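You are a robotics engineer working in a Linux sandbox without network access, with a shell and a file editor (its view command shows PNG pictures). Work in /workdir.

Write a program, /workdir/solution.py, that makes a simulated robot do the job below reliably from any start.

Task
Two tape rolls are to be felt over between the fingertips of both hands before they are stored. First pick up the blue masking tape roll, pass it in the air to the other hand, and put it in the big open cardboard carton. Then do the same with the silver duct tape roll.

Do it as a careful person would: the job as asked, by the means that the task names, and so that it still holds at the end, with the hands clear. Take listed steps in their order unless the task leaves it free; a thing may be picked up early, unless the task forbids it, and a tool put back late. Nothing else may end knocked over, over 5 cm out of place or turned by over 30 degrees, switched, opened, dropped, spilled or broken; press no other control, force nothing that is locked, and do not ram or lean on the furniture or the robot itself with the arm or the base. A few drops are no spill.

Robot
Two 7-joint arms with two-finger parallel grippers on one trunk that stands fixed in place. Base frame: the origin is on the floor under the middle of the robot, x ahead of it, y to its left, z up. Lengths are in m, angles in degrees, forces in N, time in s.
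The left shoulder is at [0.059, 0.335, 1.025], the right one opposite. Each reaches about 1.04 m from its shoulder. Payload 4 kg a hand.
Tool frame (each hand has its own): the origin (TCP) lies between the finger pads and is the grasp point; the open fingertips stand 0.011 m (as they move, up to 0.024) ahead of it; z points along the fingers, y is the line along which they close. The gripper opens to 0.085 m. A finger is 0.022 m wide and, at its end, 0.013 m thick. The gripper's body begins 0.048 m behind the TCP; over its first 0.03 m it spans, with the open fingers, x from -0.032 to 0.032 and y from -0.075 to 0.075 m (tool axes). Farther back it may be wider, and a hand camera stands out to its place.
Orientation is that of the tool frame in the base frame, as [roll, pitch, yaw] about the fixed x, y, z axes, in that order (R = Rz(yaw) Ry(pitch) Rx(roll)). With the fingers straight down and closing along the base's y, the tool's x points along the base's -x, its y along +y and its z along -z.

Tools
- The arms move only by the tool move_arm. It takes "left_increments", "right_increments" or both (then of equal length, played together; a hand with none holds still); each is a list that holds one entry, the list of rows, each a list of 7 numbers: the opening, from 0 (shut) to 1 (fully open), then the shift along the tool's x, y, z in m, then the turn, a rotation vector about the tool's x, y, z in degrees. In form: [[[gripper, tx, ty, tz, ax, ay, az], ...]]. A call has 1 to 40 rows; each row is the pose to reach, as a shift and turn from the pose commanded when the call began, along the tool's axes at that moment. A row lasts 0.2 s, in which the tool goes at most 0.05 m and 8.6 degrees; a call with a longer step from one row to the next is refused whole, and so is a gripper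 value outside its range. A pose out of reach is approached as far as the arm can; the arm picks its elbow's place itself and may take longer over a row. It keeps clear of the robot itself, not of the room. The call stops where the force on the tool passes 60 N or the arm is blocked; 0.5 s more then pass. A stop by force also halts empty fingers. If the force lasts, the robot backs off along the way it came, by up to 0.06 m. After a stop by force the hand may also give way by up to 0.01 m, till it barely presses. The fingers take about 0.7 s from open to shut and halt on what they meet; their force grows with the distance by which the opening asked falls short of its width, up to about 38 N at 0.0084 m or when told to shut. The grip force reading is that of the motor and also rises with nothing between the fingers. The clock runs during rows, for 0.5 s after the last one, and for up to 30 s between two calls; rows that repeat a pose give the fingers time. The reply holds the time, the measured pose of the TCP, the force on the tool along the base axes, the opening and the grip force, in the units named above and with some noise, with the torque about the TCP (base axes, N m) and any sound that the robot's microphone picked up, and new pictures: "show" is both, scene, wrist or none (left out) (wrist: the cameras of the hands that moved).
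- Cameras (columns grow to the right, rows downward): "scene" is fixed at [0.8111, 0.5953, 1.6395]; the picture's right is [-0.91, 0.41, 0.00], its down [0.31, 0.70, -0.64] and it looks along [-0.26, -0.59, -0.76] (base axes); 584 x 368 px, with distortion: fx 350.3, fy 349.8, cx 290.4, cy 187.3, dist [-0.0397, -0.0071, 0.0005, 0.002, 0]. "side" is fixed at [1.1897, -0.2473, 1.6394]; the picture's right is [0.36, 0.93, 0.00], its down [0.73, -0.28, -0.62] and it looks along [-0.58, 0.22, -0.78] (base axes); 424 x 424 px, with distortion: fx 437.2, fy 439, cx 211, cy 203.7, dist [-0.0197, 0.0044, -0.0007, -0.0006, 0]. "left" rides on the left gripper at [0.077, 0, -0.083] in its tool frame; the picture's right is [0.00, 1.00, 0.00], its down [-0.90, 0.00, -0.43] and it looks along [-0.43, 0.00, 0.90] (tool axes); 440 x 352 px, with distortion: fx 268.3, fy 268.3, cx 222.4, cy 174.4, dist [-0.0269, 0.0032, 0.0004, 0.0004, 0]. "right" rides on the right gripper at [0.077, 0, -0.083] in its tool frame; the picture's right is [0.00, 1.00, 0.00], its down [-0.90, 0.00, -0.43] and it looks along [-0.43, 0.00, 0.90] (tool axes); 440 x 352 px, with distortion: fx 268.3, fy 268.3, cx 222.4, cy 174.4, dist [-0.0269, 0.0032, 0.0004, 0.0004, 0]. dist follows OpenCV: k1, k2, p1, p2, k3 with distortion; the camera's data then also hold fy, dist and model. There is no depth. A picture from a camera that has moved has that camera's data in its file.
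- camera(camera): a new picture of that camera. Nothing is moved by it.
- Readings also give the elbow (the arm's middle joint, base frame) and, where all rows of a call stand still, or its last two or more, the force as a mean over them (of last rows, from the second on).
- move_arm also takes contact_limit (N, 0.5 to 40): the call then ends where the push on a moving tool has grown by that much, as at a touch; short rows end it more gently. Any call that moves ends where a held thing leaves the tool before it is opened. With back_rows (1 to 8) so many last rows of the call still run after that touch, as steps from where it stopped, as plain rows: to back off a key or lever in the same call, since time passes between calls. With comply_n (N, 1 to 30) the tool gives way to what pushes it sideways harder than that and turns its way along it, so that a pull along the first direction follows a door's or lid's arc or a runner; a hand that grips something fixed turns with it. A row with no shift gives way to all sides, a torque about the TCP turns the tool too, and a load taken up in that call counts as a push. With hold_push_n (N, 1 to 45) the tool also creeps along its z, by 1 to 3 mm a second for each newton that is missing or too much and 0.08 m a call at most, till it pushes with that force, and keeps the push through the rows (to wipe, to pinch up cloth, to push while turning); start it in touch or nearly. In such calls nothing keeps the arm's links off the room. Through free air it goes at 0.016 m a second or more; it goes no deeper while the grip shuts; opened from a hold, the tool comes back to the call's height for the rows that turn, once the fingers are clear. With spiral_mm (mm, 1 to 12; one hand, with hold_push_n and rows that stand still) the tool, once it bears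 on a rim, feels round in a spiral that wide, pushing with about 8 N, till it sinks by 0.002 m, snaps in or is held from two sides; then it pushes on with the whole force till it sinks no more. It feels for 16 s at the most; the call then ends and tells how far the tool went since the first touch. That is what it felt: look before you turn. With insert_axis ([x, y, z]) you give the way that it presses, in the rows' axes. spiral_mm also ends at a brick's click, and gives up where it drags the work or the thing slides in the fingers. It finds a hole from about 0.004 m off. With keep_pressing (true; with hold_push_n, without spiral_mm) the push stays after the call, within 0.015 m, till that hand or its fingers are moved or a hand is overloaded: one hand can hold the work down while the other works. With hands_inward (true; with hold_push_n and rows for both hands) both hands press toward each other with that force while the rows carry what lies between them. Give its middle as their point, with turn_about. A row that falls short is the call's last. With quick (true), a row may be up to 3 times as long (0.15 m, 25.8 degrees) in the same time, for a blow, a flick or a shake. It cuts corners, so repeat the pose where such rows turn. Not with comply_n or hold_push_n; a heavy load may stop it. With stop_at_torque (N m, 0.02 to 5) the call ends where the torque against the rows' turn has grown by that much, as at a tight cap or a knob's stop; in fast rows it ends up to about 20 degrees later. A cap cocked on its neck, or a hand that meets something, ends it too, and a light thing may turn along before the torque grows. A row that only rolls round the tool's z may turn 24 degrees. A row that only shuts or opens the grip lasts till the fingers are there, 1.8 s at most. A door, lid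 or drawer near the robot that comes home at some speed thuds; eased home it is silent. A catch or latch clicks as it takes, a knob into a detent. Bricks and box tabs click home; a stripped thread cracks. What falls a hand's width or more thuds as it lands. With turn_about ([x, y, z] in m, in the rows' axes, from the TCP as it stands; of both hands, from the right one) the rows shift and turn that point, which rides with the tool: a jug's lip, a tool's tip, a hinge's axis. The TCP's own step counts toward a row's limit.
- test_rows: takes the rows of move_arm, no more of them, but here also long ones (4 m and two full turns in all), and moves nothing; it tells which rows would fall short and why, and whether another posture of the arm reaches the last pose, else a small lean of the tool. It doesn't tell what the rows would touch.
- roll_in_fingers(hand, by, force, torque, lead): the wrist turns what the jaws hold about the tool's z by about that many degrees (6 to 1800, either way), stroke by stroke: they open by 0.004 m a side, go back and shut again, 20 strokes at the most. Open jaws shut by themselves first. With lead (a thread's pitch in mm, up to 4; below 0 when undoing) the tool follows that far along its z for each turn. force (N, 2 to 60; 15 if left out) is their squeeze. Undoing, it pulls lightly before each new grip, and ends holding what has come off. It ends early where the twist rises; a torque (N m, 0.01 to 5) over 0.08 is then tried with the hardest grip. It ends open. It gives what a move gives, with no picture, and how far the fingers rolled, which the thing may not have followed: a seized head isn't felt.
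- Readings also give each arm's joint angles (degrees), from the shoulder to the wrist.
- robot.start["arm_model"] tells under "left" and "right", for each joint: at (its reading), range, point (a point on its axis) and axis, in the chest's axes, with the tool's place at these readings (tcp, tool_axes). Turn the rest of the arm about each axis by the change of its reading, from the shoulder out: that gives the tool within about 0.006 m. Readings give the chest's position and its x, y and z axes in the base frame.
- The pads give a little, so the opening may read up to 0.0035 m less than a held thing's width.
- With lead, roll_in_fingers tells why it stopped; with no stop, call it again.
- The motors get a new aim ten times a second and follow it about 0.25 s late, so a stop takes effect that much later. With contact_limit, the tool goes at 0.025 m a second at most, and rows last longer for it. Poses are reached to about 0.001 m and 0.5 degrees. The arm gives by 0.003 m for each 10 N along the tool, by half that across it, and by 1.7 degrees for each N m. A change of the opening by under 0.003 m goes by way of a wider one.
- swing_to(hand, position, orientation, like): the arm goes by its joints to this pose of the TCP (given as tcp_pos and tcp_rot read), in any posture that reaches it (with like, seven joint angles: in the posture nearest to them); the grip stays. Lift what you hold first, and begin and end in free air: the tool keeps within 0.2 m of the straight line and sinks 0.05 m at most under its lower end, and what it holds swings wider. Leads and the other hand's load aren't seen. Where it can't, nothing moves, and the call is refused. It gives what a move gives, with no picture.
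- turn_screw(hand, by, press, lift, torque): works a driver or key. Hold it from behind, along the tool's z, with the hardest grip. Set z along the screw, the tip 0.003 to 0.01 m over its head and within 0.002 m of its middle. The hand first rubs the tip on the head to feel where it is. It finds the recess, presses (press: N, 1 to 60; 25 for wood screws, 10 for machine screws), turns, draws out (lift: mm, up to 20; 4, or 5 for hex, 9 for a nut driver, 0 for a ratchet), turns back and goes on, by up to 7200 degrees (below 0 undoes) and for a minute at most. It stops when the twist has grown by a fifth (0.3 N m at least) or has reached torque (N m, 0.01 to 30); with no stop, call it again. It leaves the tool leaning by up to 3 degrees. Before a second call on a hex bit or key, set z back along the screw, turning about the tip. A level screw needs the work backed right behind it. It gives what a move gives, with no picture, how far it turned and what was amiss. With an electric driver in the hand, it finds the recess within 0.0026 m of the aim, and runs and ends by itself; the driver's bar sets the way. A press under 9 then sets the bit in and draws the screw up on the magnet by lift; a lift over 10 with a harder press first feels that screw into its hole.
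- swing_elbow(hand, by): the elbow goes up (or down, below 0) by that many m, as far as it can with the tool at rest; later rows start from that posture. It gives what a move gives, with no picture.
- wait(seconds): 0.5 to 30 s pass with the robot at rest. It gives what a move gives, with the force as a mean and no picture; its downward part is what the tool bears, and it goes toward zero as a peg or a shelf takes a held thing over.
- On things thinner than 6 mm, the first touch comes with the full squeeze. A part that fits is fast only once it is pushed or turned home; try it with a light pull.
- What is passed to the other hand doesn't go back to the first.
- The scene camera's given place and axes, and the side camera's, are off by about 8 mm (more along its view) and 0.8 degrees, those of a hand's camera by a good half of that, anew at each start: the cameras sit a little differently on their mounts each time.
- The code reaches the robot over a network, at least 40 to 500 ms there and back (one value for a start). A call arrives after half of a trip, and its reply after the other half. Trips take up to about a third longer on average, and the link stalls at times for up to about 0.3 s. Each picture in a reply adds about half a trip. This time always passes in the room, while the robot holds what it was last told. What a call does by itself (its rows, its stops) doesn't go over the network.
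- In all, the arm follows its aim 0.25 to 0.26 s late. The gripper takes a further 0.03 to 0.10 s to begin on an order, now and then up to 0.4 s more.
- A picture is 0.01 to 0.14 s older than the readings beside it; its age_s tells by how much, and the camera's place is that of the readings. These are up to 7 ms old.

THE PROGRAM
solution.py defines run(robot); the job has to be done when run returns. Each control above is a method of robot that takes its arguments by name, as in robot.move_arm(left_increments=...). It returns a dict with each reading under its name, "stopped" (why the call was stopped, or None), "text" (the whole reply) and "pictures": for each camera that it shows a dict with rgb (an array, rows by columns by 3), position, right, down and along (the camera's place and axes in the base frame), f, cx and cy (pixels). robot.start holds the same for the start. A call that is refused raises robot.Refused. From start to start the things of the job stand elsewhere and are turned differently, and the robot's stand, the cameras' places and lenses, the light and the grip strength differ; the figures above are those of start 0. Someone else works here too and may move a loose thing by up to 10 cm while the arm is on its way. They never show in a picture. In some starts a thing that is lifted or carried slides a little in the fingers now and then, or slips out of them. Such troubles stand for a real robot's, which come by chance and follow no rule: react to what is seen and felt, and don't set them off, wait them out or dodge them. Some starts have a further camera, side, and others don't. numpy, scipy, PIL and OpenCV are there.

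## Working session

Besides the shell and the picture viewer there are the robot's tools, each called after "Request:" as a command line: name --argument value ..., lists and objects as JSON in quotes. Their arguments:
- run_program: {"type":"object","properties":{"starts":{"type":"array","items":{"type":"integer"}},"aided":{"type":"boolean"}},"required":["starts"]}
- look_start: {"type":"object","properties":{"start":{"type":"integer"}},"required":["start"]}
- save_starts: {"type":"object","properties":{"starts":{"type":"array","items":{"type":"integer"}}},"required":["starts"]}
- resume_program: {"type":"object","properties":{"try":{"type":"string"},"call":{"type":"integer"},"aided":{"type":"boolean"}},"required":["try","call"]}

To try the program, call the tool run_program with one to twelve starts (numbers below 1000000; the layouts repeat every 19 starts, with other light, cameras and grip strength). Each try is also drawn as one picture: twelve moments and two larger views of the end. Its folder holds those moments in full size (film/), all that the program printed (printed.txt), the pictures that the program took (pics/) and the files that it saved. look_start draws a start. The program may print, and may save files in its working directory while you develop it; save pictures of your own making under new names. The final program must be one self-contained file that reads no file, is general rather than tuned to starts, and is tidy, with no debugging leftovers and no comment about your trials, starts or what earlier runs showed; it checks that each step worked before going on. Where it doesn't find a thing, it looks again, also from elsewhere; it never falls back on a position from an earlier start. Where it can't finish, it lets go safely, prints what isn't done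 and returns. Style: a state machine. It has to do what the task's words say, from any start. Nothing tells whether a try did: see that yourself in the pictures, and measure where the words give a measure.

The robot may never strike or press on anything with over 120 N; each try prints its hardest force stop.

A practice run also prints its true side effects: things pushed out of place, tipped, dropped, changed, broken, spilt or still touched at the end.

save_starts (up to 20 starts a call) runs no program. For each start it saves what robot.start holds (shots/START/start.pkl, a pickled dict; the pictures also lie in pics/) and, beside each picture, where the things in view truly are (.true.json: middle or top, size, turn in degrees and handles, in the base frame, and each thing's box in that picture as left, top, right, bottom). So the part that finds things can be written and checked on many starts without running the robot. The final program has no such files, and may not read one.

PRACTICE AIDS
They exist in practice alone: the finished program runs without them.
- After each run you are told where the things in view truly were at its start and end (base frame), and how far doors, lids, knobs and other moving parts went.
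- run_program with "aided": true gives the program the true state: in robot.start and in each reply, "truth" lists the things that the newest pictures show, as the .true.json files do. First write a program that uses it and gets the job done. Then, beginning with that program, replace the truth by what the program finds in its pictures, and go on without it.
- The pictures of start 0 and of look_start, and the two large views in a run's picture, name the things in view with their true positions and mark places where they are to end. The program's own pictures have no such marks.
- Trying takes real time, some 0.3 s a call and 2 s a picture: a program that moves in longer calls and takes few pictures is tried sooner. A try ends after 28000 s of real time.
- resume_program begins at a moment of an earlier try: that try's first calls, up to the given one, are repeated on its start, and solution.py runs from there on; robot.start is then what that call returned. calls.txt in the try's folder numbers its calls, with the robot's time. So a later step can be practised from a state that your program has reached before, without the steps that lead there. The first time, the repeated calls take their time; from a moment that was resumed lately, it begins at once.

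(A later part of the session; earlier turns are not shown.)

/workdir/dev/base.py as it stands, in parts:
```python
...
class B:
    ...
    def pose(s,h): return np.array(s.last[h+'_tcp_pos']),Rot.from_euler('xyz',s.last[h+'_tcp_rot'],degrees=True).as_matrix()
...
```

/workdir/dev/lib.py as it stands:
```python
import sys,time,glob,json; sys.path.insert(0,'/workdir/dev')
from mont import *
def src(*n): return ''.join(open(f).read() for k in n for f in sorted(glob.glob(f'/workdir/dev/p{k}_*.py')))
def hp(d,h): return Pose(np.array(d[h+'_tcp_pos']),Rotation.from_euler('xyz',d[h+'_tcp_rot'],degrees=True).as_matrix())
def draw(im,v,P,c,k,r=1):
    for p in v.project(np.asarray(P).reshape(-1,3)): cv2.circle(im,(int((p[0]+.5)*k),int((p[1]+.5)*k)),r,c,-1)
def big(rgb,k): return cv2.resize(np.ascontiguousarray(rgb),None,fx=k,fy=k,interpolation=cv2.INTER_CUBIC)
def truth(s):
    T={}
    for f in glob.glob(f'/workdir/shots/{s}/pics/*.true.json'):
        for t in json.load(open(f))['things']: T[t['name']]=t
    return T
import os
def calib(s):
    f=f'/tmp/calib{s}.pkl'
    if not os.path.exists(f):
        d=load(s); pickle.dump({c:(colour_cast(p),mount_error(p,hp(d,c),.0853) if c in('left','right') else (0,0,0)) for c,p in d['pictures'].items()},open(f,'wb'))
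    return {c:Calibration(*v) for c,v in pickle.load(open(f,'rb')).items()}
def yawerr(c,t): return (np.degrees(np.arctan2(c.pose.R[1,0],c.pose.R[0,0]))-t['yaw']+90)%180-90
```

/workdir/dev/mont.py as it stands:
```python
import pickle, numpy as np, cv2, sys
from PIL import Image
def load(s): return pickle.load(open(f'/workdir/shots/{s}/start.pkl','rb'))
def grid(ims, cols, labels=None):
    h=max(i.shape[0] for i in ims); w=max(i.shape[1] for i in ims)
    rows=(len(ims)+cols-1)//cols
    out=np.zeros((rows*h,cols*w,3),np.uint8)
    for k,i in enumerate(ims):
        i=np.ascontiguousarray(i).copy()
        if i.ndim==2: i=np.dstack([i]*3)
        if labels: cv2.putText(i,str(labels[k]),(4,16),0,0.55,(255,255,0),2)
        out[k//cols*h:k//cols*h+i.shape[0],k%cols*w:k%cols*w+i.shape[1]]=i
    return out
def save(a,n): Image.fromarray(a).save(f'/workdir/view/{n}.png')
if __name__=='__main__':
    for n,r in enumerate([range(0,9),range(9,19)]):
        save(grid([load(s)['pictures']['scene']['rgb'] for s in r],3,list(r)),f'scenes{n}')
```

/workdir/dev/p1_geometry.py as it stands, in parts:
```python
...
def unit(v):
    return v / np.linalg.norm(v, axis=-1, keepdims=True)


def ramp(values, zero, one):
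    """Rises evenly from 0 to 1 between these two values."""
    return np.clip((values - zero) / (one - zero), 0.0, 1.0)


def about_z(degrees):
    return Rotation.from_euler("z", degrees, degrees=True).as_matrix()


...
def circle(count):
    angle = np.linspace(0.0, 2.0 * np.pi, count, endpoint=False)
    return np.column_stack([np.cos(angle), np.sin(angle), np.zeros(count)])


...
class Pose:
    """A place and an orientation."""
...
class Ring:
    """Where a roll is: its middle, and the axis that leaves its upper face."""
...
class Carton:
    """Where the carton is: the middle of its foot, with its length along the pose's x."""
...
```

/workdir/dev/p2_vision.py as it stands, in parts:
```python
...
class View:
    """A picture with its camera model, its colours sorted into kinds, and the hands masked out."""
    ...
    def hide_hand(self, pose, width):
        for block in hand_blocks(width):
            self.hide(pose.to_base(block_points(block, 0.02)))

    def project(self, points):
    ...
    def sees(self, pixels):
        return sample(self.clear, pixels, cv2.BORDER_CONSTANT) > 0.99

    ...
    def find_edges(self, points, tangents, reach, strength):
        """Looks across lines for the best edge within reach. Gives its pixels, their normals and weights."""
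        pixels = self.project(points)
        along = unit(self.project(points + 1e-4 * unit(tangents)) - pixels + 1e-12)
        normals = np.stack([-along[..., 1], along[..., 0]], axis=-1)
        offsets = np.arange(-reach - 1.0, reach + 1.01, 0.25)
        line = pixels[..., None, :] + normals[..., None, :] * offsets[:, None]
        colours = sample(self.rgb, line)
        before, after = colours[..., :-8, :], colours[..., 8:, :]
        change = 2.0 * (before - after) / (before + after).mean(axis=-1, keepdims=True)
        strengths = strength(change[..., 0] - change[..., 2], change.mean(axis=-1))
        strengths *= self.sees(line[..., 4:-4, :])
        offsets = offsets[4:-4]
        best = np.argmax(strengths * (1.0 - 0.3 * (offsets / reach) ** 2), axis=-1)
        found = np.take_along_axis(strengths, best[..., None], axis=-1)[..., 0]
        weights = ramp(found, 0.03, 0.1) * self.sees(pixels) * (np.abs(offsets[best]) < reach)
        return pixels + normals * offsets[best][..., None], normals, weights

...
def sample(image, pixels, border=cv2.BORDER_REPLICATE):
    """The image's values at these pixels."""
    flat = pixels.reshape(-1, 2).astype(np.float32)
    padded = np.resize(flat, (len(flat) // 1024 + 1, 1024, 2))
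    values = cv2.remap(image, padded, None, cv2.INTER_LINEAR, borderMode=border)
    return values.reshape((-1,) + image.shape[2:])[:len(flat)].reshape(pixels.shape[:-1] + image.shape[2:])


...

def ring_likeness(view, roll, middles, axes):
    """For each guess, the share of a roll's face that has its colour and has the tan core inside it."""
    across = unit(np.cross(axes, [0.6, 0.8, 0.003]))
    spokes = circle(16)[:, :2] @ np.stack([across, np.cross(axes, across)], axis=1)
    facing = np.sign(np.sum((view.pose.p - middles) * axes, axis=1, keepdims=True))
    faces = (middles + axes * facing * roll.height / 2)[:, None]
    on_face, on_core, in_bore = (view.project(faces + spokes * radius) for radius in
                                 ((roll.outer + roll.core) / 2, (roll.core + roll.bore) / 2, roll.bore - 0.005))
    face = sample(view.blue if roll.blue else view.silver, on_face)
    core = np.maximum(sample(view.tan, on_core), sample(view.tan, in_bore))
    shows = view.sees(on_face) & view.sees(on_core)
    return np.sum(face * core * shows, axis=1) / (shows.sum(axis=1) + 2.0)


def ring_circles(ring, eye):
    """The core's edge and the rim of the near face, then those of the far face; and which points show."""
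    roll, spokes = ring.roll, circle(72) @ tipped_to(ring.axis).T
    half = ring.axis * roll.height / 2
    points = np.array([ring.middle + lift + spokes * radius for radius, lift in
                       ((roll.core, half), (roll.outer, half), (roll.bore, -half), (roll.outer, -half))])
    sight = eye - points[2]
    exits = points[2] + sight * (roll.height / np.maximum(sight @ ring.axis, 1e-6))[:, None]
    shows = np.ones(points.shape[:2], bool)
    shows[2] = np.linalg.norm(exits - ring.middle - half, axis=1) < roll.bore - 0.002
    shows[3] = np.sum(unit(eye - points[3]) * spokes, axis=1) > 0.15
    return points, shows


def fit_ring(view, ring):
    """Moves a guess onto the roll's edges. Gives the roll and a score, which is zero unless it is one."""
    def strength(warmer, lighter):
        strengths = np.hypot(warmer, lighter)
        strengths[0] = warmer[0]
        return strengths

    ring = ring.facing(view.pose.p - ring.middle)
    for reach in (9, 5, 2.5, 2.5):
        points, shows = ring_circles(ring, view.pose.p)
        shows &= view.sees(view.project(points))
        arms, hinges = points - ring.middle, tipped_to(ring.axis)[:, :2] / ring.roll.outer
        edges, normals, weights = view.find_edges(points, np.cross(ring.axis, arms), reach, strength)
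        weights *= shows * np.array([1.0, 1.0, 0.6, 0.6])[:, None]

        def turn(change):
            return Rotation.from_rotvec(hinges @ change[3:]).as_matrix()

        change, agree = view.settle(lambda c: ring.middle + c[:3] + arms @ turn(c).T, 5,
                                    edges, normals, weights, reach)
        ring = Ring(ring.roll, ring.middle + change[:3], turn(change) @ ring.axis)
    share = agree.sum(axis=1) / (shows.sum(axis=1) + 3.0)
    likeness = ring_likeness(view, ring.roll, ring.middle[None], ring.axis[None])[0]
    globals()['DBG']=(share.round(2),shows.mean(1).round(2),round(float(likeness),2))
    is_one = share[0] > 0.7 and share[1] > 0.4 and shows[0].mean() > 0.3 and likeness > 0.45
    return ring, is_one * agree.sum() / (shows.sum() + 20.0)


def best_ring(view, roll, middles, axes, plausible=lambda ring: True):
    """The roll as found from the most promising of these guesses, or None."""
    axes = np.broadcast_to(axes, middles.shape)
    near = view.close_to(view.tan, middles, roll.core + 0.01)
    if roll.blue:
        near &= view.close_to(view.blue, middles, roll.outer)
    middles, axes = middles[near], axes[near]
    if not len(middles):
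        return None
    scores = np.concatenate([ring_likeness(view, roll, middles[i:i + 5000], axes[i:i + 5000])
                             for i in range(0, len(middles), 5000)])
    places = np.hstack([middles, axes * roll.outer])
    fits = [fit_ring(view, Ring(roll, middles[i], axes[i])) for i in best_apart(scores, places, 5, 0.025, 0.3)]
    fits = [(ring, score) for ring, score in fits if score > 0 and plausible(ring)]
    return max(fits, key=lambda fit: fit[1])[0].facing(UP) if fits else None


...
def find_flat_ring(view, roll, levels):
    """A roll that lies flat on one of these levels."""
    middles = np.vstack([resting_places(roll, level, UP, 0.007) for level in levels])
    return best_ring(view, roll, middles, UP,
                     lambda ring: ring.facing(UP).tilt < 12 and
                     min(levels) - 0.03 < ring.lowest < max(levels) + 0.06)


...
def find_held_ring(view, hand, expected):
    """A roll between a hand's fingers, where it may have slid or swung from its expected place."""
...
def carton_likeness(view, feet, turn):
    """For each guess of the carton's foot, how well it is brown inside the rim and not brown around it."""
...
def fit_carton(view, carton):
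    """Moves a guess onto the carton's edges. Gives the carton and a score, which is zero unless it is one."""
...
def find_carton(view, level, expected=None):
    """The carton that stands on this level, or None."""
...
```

View /workdir/view/a.png

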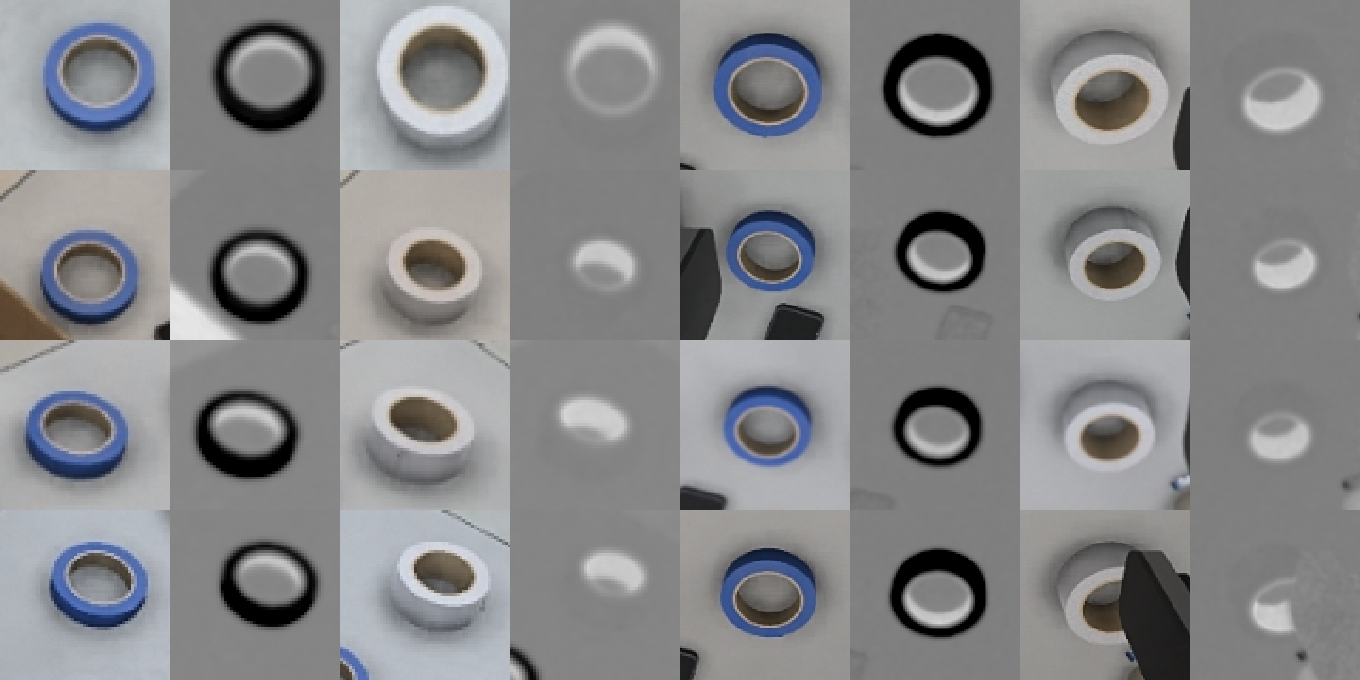

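```bash
cd /workdir && python - <<'E'
s=open('/workdir/dev/p2_vision.py').read()
a=s.index('def ring_likeness'); b=s.index('def ring_circles')
s=s[:a]+'''def ring_likeness(view, roll, middles, axes):
    """For each guess, how well the face has the roll's colour and the wall of the bore is tan."""
    across = unit(np.cross(axes, [0.6, 0.8, 0.003]))
    spokes = circle(16)[:, :2] @ np.stack([across, np.cross(axes, across)], axis=1)
    facing = np.sign(np.sum((view.pose.p - middles) * axes, axis=1, keepdims=True))
    outward = (axes * facing)[:, None]
    faces = middles[:, None] + outward * roll.height / 2 + spokes * (roll.outer + roll.core) / 2
    walls = middles[:, None] + outward * (roll.height / 2 - 0.012) + spokes * roll.bore
    on_face, on_wall = view.project(faces), view.project(walls)
    face_shows = view.sees(on_face)
    wall_shows = ramp(np.sum(unit(walls - view.pose.p) * spokes, axis=-1), -0.1, 0.25) * face_shows * view.sees(on_wall)
    face = sample(view.blue if roll.blue else view.silver, on_face)
    return (np.sum(face * face_shows, axis=1) / (face_shows.sum(axis=1) + 1.0) *
            np.sum(face * sample(view.tan, on_wall) * wall_shows, axis=1) / (wall_shows.sum(axis=1) + 0.5))


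'''+s[b:]
s=s.replace('''    for reach in (9, 5, 2.5, 2.5):
        points, shows = ring_circles''','''    scale = view.focal[0] / np.linalg.norm(view.pose.p - ring.middle)
    for reach in np.clip(scale * np.array([0.006, 0.004, 0.002, 0.001]), 2.0, 12.0):
        points, shows = ring_circles''')
s=s.replace("np.arange(-reach - 1.0, reach + 1.01, 0.25)","np.arange(-reach - 1.0, reach + 1.01, 0.25)").replace("(np.abs(offsets[best]) < reach)","(best > 0) * (best < len(offsets) - 1)")
s=s.replace("likeness > 0.45","likeness > 0.4").replace("5, 0.025, 0.3)","5, 0.025, 0.2)")
open('/workdir/dev/p2_vision.py','w').write(s)
E
cat > dev/t4.py <<'E'
exec(open('/workdir/dev/lib.py').read()); exec(src(1,2))
for s in range(0,19):
  d=load(s);T=truth(s);C=calib(s);out='%2d'%s
  for cam in d['pictures']:
    v=View(d['pictures'][cam],C[cam])
    for h in('left','right'): v.hide_hand(hp(d,h),.085)
    out+=' |'+cam[:2]
    for roll,n in((MASKING_TAPE,'masking tape'),(DUCT_TAPE,'duct tape')):
        r=find_flat_ring(v,roll,[.71]); px=v.project(np.array(T[n]['centre'])+circle(24)*.04)
        out+=' %-11s'%('-v%.1f'%v.sees(px).mean() if r is None else '%.0f/%.0f/%.2f'%(np.linalg.norm(r.middle-T[n]['centre'])*1000,r.tilt,ring_likeness(v,roll,r.middle[None],r.axis[None])[0]))
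  print(out)
for s in (0,1,3,7,8,11,13,14):
  d=load(s);T=truth(s);C=calib(s);t=T['carton']
  for cam in ('scene','right','left'):
    v=View(d['pictures'][cam],C[cam])
    for h in('left','right'): v.hide_hand(hp(d,h),.085)
    c=find_carton(v,.71)
    for k,g in(('found',c),('true',Carton(Pose(np.array(t['top'])-[0,0,.006],about_z(t['yaw']))))):
      if g is None or (k=='found' and np.linalg.norm((g.pose.p-t['top'])[:2])<.03): continue
      c,sc=fit_carton(v,g); print(s,cam,k,((c.pose.p-t['top'])[:2]*1000).round().astype(int),round(sc,2),DBG,carton_likeness(v,c.pose.p[None],c.pose.R).round(2))
E
python dev/t4.py 2>&1| cut -c1-700
```

```text
 0 |sc 16/2/0.62   17/5/0.80   |ri 5/1/0.79    6/1/0.50    |le 2/1/0.81    4/1/0.87    |si 7/1/0.77    8/0/0.86   
 1 |sc 8/2/0.72    11/1/0.82   |ri -v0.2       -v0.0       |le 3/2/0.74    -v0.2       |si 7/1/0.58    11/2/0.77  
 2 |sc -v1.0       21/1/0.80   |ri -v0.0       -v0.0       |le 16/3/0.70   5/0/0.85    |si 11/1/0.70   10/2/0.82  
 3 |sc 10/1/0.82   9/0/0.86    |ri 11/1/0.65   -v0.0       |le 7/1/0.68    7/0/0.86    |si -v1.0       11/1/0.80  
 4 |sc 25/1/0.59   33/2/0.79   |ri 4/1/0.73    7/0/0.84    |le 8/0/0.78    6/1/0.87    |si 5/1/0.75    12/0/0.85  
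 5 |sc 15/1/0.80   17/0/0.85   |ri 5/1/0.77    -v0.3       |le 3/2/0.57    3/0/0.86    |si 6/1/0.64    10/1/0.82  
 6 |sc 17/0/0.81   19/1/0.85   |ri 3/2/0.62    -v0.0       |le 3/2/0.58    3/0/0.85    |si 9/2/0.66    8/0/0.79   
 7 |sc 5/1/0.79    9/0/0.87    |ri 16/3/0.56   -v0.5       |le 5/1/0.80    4/1/0.85    |si 14/1/0.63   11/2/0.71  
 8 |sc 23/1/0.61   32/1/0.82   |ri -v0.1       -v0.4       |le 4/1/0.78    5/0/0.85    |si 11/1/0.73   12/0/0.84  
 9 |sc 15/1/0.69   17/1/0.82   |ri -v0.1       7/1/0.86    |le 4/1/0.72    4/0/0.82    |si 10/1/0.80   7/1/0.87   
10 |sc 30/1/0.62   29/1/0.80   |ri 2/1/0.82    -v0.0       |le 4/2/0.68    5/0/0.83    |si 19/2/0.74   16/0/0.86  
11 |sc 18/0/0.77   16/1/0.84   |ri 4/1/0.80    6/0/0.77    |le 4/2/0.63    5/0/0.86    |si 7/1/0.79    12/1/0.86  
12 |sc 21/2/0.67   21/0/0.83   |ri 10/2/0.75   -v0.0       |le 5/0/0.81    5/0/0.67    |si 5/1/0.79    8/0/0.86   
13 |sc 8/2/0.74    25/0/0.82   |ri 4/2/0.75    9/1/0.69    |le 3/1/0.83    4/0/0.87    |si 11/1/0.78   15/0/0.86  
14 |sc 11/2/0.71   7/1/0.85    |ri 6/1/0.76    -v0.2       |le 3/1/0.79    2/0/0.85    |si 10/1/0.69   11/0/0.84  
15 |sc 7/2/0.79    11/0/0.87   |ri 4/2/0.64    6/1/0.77    |le 3/2/0.78    4/0/0.85    |si 6/1/0.71    4/0/0.82   
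16 |sc 14/1/0.74   7/0/0.84    |ri -v0.0       4/2/0.60    |le 5/1/0.79    7/0/0.86    |si 7/2/0.74    9/1/0.86   
17 |sc 20/1/0.77   9/0/0.86    |ri 19/3/0.64   7/1/0.48    |le 3/1/0.80    4/0/0.85    |si 19/1/0.79   13/0/0.80  
18 |sc 24/2/0.71   30/1/0.83   |ri 8/2/0.45    -v0.5       |le 4/2/0.64    5/0/0.85    |si 12/2/0.68   8/0/0.84   
0 scene true [-15 -13] 0.79 ([[17, 20, 20, 20], [0, 9, 20, 3]], [[20, 20, 20, 20], [0, 9, 20, 9]], 0.98) [0.83]
0 right true [ 1 -4] 0.78 ([[20, 16, 7, 15], [11, 0, 5, 19]], [[20, 20, 7, 16], [11, 0, 7, 19]], 0.97) [0.77]
0 left found [-42 129] 0.37 ([[10, 0, 0, 8], [0, 5, 0, 0]], [[10, 0, 0, 8], [0, 14, 10, 0]], 0.9) [0.55]
0 left true [-8  2] 0.46 ([[11, 2, 0, 0], [0, 0, 0, 4]], [[11, 2, 0, 0], [0, 0, 0, 4]], 0.87) [0.44]
1 scene true [-5  3] 0.72 ([[20, 20, 17, 16], [6, 20, 0, 0]], [[20, 20, 20, 20], [9, 20, 9, 0]], 0.98) [0.83]
1 right found [-75  53] 0.41 ([[18, 13, 0, 0], [0, 0, 0, 0]], [[20, 13, 0, 4], [0, 0, 13, 6]], 0.94) [0.69]
1 right true [-9 -2] 0.45 ([[3, 7, 0, 0], [0, 0, 10, 0]], [[3, 10, 0, 0], [0, 0, 10, 1]], 0.83) [0.38]
1 left true [0 0] 0.0 ([[0, 0, 0, 0], [0, 0, 0, 0]], [[0, 0, 0, 0], [0, 0, 0, 0]], 0.0) [0.]
3 scene true [ -4 -11] 0.79 ([[17, 20, 20, 18], [0, 12, 7, 0]], [[20, 20, 20, 20], [0, 12, 7, 0]], 0.98) [0.83]
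3 right found [-45  34] 0.5 ([[0, 12, 19, 0], [20, 0, 0, 0]], [[0, 13, 20, 6], [20, 12, 0, 12]], 0.9) [0.56]
3 right true [-4 -1] 0.68 ([[8, 16, 0, 0], [2, 0, 5, 20]], [[9, 16, 0, 0], [5, 0, 5, 20]], 0.93) [0.62]
3 left found [-48 148] 0.0 ([[0, 11, 5, 0], [0, 0, 0, 0]], [[0, 11, 5, 0], [8, 0, 0, 13]], 0.89) [0.5]
3 left true [ 0 -9] 0.0 ([[2, 0, 0, 0], [0, 0, 0, 0]], [[2, 0, 0, 0], [0, 0, 0, 0]], 0.0) [0.]
7 scene true [-7 -1] 0.77 ([[17, 20, 20, 17], [0, 9, 4, 0]], [[20, 20, 20, 20], [0, 9, 4, 0]], 0.98) [0.83]
7 right found [-34  33] 0.46 ([[0, 15, 20, 1], [3, 0, 0, 0]], [[0, 18, 20, 8], [13, 0, 0, 6]], 0.94) [0.64]
7 right true [-1 -1] 0.63 ([[12, 14, 9, 0], [0, 0, 1, 10]], [[18, 15, 9, 0], [0, 0, 1, 10]], 0.95) [0.67]
7 left true [ 6 -2] 0.0 ([[4, 0, 0, 1], [0, 0, 0, 0]], [[4, 0, 0, 1], [0, 0, 0, 0]], 0.33) [0.07]
8 scene true [  1 -11] 0.0 ([[20, 20, 1, 0], [20, 0, 0, 15]], [[20, 20, 20, 20], [20, 0, 0, 16]], 0.98) [0.83]
8 right true [-4  0] 0.67 ([[20, 4, 0, 12], [0, 8, 14, 0]], [[20, 4, 0, 19], [0, 8, 15, 0]], 0.96) [0.72]
8 left true [ -3 -19] 0.0 ([[0, 0, 0, 4], [0, 4, 0, 0]], [[0, 0, 0, 6], [0, 4, 0, 0]], 0.71) [0.17]
11 scene true [20  3] 0.65 ([[10, 20, 20, 15], [0, 1, 20, 10]], [[20, 20, 20, 20], [0, 14, 20, 14]], 0.98) [0.83]
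11 right true [-1 -5] 0.83 ([[17, 18, 19, 11], [20, 17, 0, 17]], [[19, 20, 20, 11], [20, 17, 0, 17]], 0.97) [0.78]
11 left found [-44  97] 0.29 ([[6, 0, 0, 11], [0, 0, 0, 0]], [[6, 0, 0, 11], [0, 11, 10, 0]], 0.88) [0.49]
11 left true [ 4 -5] 0.0 ([[0, 9, 0, 0], [2, 0, 0, 0]], [[0, 9, 0, 0], [2, 0, 0, 0]], 0.78) [0.2]
13 scene found [54 -7] 0.0 ([[0, 20, 20, 13], [0, 0, 0, 10]], [[20, 20, 20, 20], [20, 0, 0, 15]], 0.97) [0.65]
13 scene true [-8 -2] 0.0 ([[15, 13, 2, 20], [0, 14, 20, 0]], [[20, 20, 20, 20], [0, 14, 20, 0]], 0.98) [0.83]
13 right true [-2  7] 0.0 ([[0, 8, 7, 0], [14, 5, 0, 0]], [[0, 15, 15, 0], [19, 12, 0, 0]], 0.94) [0.62]
13 left found [-116   43] 0.0 ([[7, 4, 0, 0], [0, 0, 0, 2]], [[9, 4, 0, 2], [0, 0, 0, 8]], 0.87) [0.44]
13 left true [ 2 -1] 0.0 ([[0, 7, 0, 0], [4, 0, 0, 0]], [[0, 7, 0, 0], [4, 0, 0, 0]], 0.78) [0.29]
14 scene true [-5 -8] 0.76 ([[20, 20, 14, 16], [12, 15, 0, 0]], [[20, 20, 20, 20], [12, 15, 0, 0]], 0.98) [0.83]
14 right found [-74   3] 0.42 ([[0, 12, 18, 0], [0, 0, 0, 0]], [[0, 12, 20, 0], [20, 0, 0, 0]], 0.91) [0.58]
14 right true [-1 -2] 0.44 ([[11, 0, 0, 6], [0, 0, 0, 0]], [[13, 0, 0, 6], [0, 0, 0, 0]], 0.91) [0.55]
14 left true [ 1 -2] 0.59 ([[4, 0, 0, 8], [0, 11, 7, 0]], [[5, 0, 0, 8], [0, 11, 7, 0]], 0.87) [0.44]
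```

```bash
cd /workdir && cat > dev/t4.py <<'E'
exec(open('/workdir/dev/lib.py').read()); exec(src(1,2))
ims=[];C=calib(0)
for l in pickle.load(open('runs/006_start0/log.pkl','rb')):
    if l['tag'].split()[0] not in('shut','lifted','turned','facing','both','passed') or l['cam'] not in('left','right'): continue
    roll=MASKING_TAPE if 'mask' in l['tag'] else DUCT_TAPE
    t=[t for t in l['truth'] if t['name'] in l['tag']][0]; c=np.array(t['centre'])
    v=View(l['pic'],C[l['cam']])
    for h in('left','right'): v.hide_hand(Pose(*l['poses'][h]),l['w'][h])
    hand=Pose(*l['poses'][l['cam']])
    t0=time.time();r=find_held_ring(v,hand,Ring(roll,c,UP));d1=DBG
    t1=time.time();r2=find_held_ring(v,hand,Ring(roll,c+hand.R@[.004,0,-.014],Rotation.from_rotvec(hand.R[:,1]*.3).apply(UP)))
    f=lambda r:'-' if r is None else '%s %.1f'%(((r.middle-c)*1000).round(1),r.tilt)
    print(l['tag'],t['tilt'],f(r),d1,'|',f(r2),'%.1f %.1f'%(t1-t0,time.time()-t1))
    im=(l['pic']['rgb']*(0.6+0.4*v.clear[...,None])).astype(np.uint8)
    if r: P,sh=ring_circles(r,v.pose.p); draw(im,v,P[sh],(0,255,0),1)
    if l['tag'].split()[0]!='shut' and 'lifted' not in l['tag'] and not(l['tag'].startswith('facing') and 'near' not in l['tag']): ims.append(im)
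save(grid(ims,4),'a')
E
python dev/t4.py 2>&1| cut -c1-700
```

```text
shut masking tape 0 [-0.6 -0.7  0.1] 0.6 (array([0.94, 0.86, 0.81, 0.  ]), array([0.65, 0.36, 0.4 , 0.  ]), 0.81) | [-0.7 -0.8  0. ] 0.6 0.1 0.8
lifted masking tape 0 [-0.5 -0.8 -0.1] 0.8 (array([0.94, 0.87, 0.91, 0.  ]), array([0.65, 0.39, 0.43, 0.  ]), 0.8) | [-0.5 -0.8 -0.1] 0.8 0.1 0.9
turned masking tape 0 [-1.3  0.6  0.7] 0.7 (array([0.94, 0.9 , 0.91, 0.  ]), array([0.65, 0.39, 0.43, 0.  ]), 0.8) | [-1.4  0.4  0. ] 1.4 0.1 0.2
facing masking tape 0 [-2.3 -1.8 -1.8] 1.1 (array([0.93, 0.73, 0.86, 0.  ]), array([0.58, 0.62, 0.25, 0.  ]), 0.61) | [-2.2 -1.9 -1.6] 1.2 0.1 0.1
facing near masking tape 0 [-0.9 -2.1 -1.8] 0.9 (array([0.92, 0.92, 0.8 , 0.  ]), array([0.47, 0.49, 0.17, 0.  ]), 0.6) | [-0.9 -2.1 -1.8] 0.9 0.1 0.1
both masking tape 0 [-1.5 -2.  -0.8] 1.2 (array([0.89, 0.75, 0.5 , 0.  ]), array([0.33, 0.12, 0.04, 0.  ]), 0.56) | [-1.5 -2.1 -0.7] 1.1 0.1 0.1
passed masking tape 0 [-1.6 -1.4 -0.6] 1.3 (array([0.94, 0.9 , 0.91, 0.  ]), array([0.71, 0.38, 0.43, 0.  ]), 0.81) | [-1.6 -1.4 -0.6] 1.2 0.1 0.8
shut duct tape 0 [-1.2 -0.  -0.1] 0.1 (array([0.93, 0.89, 0.9 , 0.  ]), array([0.58, 0.33, 0.38, 0.  ]), 0.79) | [-1.2  0.  -0.1] 0.2 0.1 0.1
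lifted duct tape 0 [-0.5 -0.2  0.2] 0.3 (array([0.93, 0.81, 0.9 , 0.  ]), array([0.6 , 0.32, 0.38, 0.  ]), 0.79) | [-0.5 -0.2  0.1] 0.3 0.1 0.1
turned duct tape 0 [-0.9 -0.2 -0.4] 0.6 (array([0.93, 0.89, 0.9 , 0.  ]), array([0.58, 0.35, 0.38, 0.  ]), 0.77) | [-1.  -0.3 -0.5] 0.7 0.1 0.1
facing duct tape 0 [-1.9 -2.7 -1.9] 0.4 (array([0.93, 0.61, 0.89, 0.  ]), array([0.56, 0.64, 0.33, 0.  ]), 0.72) | [-1.6 -2.5 -1.8] 0.3 0.1 0.1
facing near duct tape 0 [-1.6 -2.2 -1.3] 0.5 (array([0.92, 0.67, 0.84, 0.  ]), array([0.47, 0.5 , 0.22, 0.  ]), 0.65) | [-1.6 -2.2 -1.3] 0.6 0.1 0.1
both duct tape 0 [-2.  -2.1 -1. ] 0.8 (array([0.89, 0.58, 0.25, 0.  ]), array([0.33, 0.12, 0.01, 0.  ]), 0.53) | [-2.1 -2.1 -0.9] 0.9 0.1 0.8
passed duct tape 0 - (array([0.36, 0.18, 0.04, 0.  ]), array([0.69, 0.43, 0.31, 0.  ]), 0.24) | - 0.7 0.7
```

View /workdir/view/a.png

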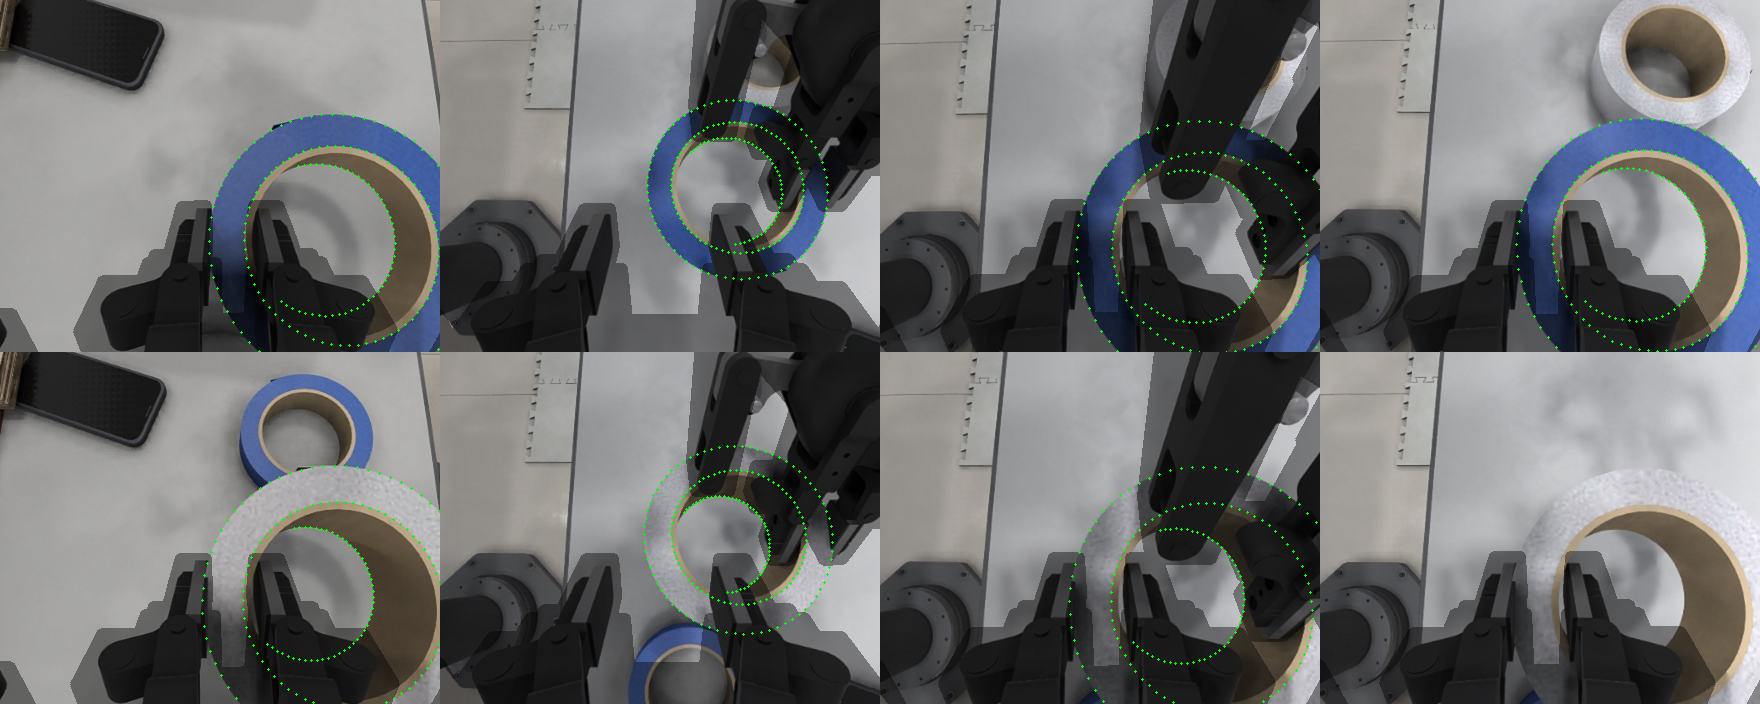

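```bash
cd /workdir && cat > dev/t5.py <<'E'
exec(open('/workdir/dev/lib.py').read()); exec(src(1,2))
C=calib(0)
L=pickle.load(open('runs/006_start0/log.pkl','rb'))
for l in L[-4:]: print(l['tag'],l['cam'],[t for t in l['truth'] if 'duct' in t['name']],l['poses']['right'][0],l['pic']['position'])
l=L[-1];v=View(l['pic'],C['right'])
for h in('left','right'): v.hide_hand(Pose(*l['poses'][h]),l['w'][h])
c=np.array([t for t in L[-4]['truth'] if 'duct' in t['name']][0]['centre'])
r,s=fit_ring(v,Ring(DUCT_TAPE,c,UP));print(r,s,DBG)
E
python dev/t5.py 2>&1| cut -c1-700; grep -n "TRUE duct" runs/006_start0/log.txt
```

```text
both duct tape right [{'name': 'duct tape', 'centre': [0.62, 0.18, 0.809], 'size': [0.115, 0.115, 0.048], 'yaw': 14.0, 'tilt': 0, 'foot_top_z': [0.785, 0.833]}] [0.575  0.1744 0.8325] [0.5744 0.1899 0.9439]
both duct tape side [{'name': 'duct tape', 'centre': [0.62, 0.18, 0.809], 'size': [0.115, 0.115, 0.048], 'yaw': 14.0, 'tilt': 0, 'foot_top_z': [0.785, 0.833]}] [0.575  0.1744 0.8325] [ 1.1897 -0.2473  1.6394]
both duct tape scene [{'name': 'duct tape', 'centre': [0.62, 0.18, 0.809], 'size': [0.115, 0.115, 0.048], 'yaw': 14.0, 'tilt': 0, 'foot_top_z': [0.785, 0.833]}] [0.575  0.1744 0.8325] [0.8111 0.5953 1.6395]
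passed duct tape right [{'name': 'duct tape', 'centre': [0.619, 0.179, 0.808], 'size': [0.115, 0.115, 0.048], 'yaw': 13.0, 'tilt': 0, 'foot_top_z': [0.784, 0.832]}] [0.5747 0.1745 0.8319] [0.5737 0.1902 0.9434]
Ring(roll=Roll(name='silver duct tape roll', blue=False, outer=0.0575, core=0.041, bore=0.038, height=0.048), middle=array([0.61779336, 0.17704042, 0.80730405]), axis=array([0.0044969 , 0.00656785, 0.99996832])) 0.0 (array([0.95, 0.25, 0.9 , 0.  ]), array([0.72, 0.35, 0.38, 0.  ]), 0.81)
34:   TRUE duct tape [0.673, 0.316, 0.734] 0 76.0
35:   TRUE duct tape [0.673, 0.316, 0.734] 0 76.0
37:   TRUE duct tape [0.673, 0.316, 0.734] 0 76.0
39:   TRUE duct tape [0.673, 0.316, 0.734] 0 76.0
43:   TRUE duct tape [0.673, 0.316, 0.814] 0 75.0
45:   TRUE duct tape [0.62, 0.18, 0.809] 0 15.0
48:   TRUE duct tape [0.62, 0.18, 0.809] 0 15.0
53:   TRUE duct tape [0.62, 0.18, 0.809] 0 14.0
57:   TRUE duct tape [0.619, 0.179, 0.808] 0 13.0
60:   TRUE duct tape [0.599, 0.05, 0.818] 0 13.0
64:   TRUE duct tape [0.599, 0.05, 0.759] 0 13.0
```

```bash
cd /workdir && cat > dev/t5.py <<'E'
exec(open('/workdir/dev/lib.py').read()); exec(src(1,2))
d=load(0); print([k for k in d]); m=d['arm_model']; print(m.keys() if hasattr(m,'keys') else m)
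print(json.dumps(m['left'],default=lambda a:np.round(a,4).tolist())[:1800])
for s in (1,2,5,9,15): d=load(s); print(d['chest position'],d['chest axes'],d['left_tcp_pos'],d['right_tcp_pos'],d['left_joint angles'],d['right_joint angles'])
E
python dev/t5.py 2>&1| cut -c1-1900; grep -h "j=" runs/006_start0/log.txt | sed 's/w=.*j=/j=/' | sed -n '1,16p'
```

```text
['stopped', 'text', 'time', 'left_tcp_pos', 'left_tcp_rot', 'left_wrist_force', 'left_ft_torque', 'left_gripper_width', 'left_grasp_force', 'left_joint angles', 'left_elbow', 'right_tcp_pos', 'right_tcp_rot', 'right_wrist_force', 'right_ft_torque', 'right_gripper_width', 'right_grasp_force', 'right_joint angles', 'right_elbow', 'chest position', 'chest axes', 'pictures', 'arm_model']
dict_keys(['left', 'right'])
{"at": [-9.65, 14.87, -42.05, 83.84, 9.94, 85.08, 147.72], "range": [[-175.0, 175.0], [-126.0, 126.0], [-175.0, 175.0], [2.0, 145.0], [-175.0, 175.0], [-117.0, 117.0], [-175.0, 175.0]], "point": [[0.06, 0.33, -0.1284], [0.0591, 0.3353, 0.0], [0.1113, 0.3506, 0.2033], [0.1612, 0.3543, 0.4078], [0.3335, 0.238, 0.391], [0.4226, 0.1815, 0.3819], [0.4225, 0.1814, 0.2144]], "axis": [[0.0, 0.0, -1.0], [-0.1677, 0.9858, 0.0], [0.253, 0.043, 0.9665], [0.5137, 0.8406, -0.1719], [0.8422, -0.5322, -0.0858], [0.5342, 0.8454, 0.0001], [-0.0001, 0.0001, -1.0]], "slides": [false, false, false, false, false, false, false], "tcp": [0.4225, 0.1814, 0.0724], "tool_axes": [[-1.0, 0.0002, 0.0001], [0.0002, 1.0, 0.0001], [-0.0001, 0.0001, -1.0]]}
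[0.0, -0.0002, 1.0249] [[1.0, -0.0002, 0.0], [0.0002, 1.0, 0.0], [0.0, 0.0, 1.0]] [0.437, 0.1428, 1.1193] [0.4215, -0.1835, 1.0999] [2.0, 17.9, -35.3, 75.0, 10.3, 90.2, 144.2] [-18.0, 17.5, -54.8, 83.4, 14.2, 86.4, 143.5]
[-0.0001, 0.0002, 1.0247] [[1.0, -0.0002, 0.0], [0.0002, 1.0, 0.0], [0.0, 0.0, 1.0]] [0.4418, 0.127, 1.0981] [0.468, -0.2764, 1.0877] [6.1, 19.3, -32.0, 76.6, 10.1, 87.0, 142.9] [-38.1, 30.4, -76.5, 81.5, 29.5, 90.5, 143.9]
[-0.0002, -0.0, 1.0248] [[1.0, -0.0002, 0.0], [0.0002, 1.0, 0.0], [0.0, 0.0, 1.0]] [0.3789, 0.2607, 1.143] [0.4493, -0.0981, 1.0803] [122.9, -29.9, 71.2, 88.6, 28.7, 100.4, 131.3] [16.0, 21.1, -22.3, 75.7, 7.9, 84.7, 142.4]
[0.0, 0.0001, 1.0248] [[1.0, -0.0002, 0.0], [0.0002, 1.0, 0.0], [0.0, 0.0, 1.0]] [0.3823, 0.2554, 1.1769] [0.3606, -0.1066, 1.1742] [4.3, 2.9, -9.1, 79.6, 0.5, 97.6, 166.7] [35.8, 8.6, -0.7, 73.5, 0.1, 97.9, 143.4]
[0.0, 0.0, 1.0248] [[1.0, -0.0002, 0.0], [0.0002, 1.0, 0.0], [0.0, 0.0, 1.0]] [0.3823, 0.2562, 1.1275] [0.3682, -0.0764, 1.1514] [120.4, -25.3, 76.5, 91.0, 24.7, 94.7, 136.9] [37.7, 11.8, -2.1, 73.7, 0.4, 94.4, 140.3]
t=2.4 left p=[0.5496 0.2491 1.0001] err=0.0010,0.2 j=[-15.2, 37.4, -26.6, 69.4, -2.8, 84.3, 112.9] stop=None
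t=4.8 right p=[ 0.5506 -0.1994  1.0493] err=0.0011,0.3 j=[-6.6, 35.4, -21.0, 62.2, -7.2, 90.9, 108.6] stop=None
t=8.4 left p=[0.6456 0.1864 0.889 ] err=0.0005,0.2 j=[-1.4, 33.6, -12.3, 105.4, -34.3, 11.0, 55.1] stop=None
t=9.9 left p=[0.6463 0.1851 0.7991] err=0.0015,0.2 j=[-9.0, 46.6, -24.3, 107.9, -31.9, -4.6, 59.4] stop=None
t=11.8 left p=[0.6454 0.1861 0.739 ] err=0.0006,0.2 j=[-12.8, 56.6, -30.2, 108.0, -30.9, -14.0, 64.2] stop=None
t=13.2 left p=[0.645  0.186  0.7386] err=0.0008,0.2 j=[-12.7, 56.6, -30.1, 108.0, -31.0, -14.0, 64.2] stop=None
t=14.8 left p=[0.6448 0.186  0.8187] err=0.0010,0.2 j=[-7.8, 43.5, -22.4, 107.9, -35.8, -1.6, 61.7] stop=None
t=17.7 left p=[0.6657 0.1856 0.8261] err=0.0008,0.1 j=[-18.4, 61.0, -33.5, 68.1, -7.4, 56.1, 94.8] stop=None
t=20.1 right p=[0.5744 0.0864 0.9483] err=0.0022,0.4 j=[14.8, 44.2, -19.6, 72.0, -22.2, 51.1, 74.7] stop=None
t=21.5 right p=[0.5733 0.139  0.8762] err=0.0009,0.2 j=[19.9, 52.1, -19.5, 70.8, -21.7, 42.7, 74.4] stop=None
t=24.9 right p=[0.5734 0.1738 0.8276] err=0.0010,0.1 j=[23.3, 58.1, -19.2, 67.6, -21.3, 38.8, 73.7] stop=None
t=26.1 right p=[0.5745 0.1729 0.8278] err=0.0006,0.8 j=[23.3, 57.9, -19.1, 67.9, -21.5, 38.5, 73.2] stop=None
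t=27.6 left p=[0.6651 0.1848 0.827 ] err=0.0010,0.2 j=[-18.3, 60.8, -33.5, 68.3, -7.4, 55.9, 94.7] stop=None
t=29.4 left p=[0.665  0.2427 0.9087] err=0.0011,0.2 j=[-23.4, 55.2, -34.5, 63.0, -7.7, 68.3, 94.8] stop=None
t=31.4 left p=[0.5492 0.349  1.0002] err=0.0013,0.2 j=[-42.3, 39.3, -37.2, 77.3, -12.1, 76.7, 104.1] stop=None
t=33.4 right p=[0.554  0.0454 0.7989] err=0.0004,0.1 j=[6.5, 54.6, -26.6, 87.6, -23.0, 29.9, 88.8] stop=None
```

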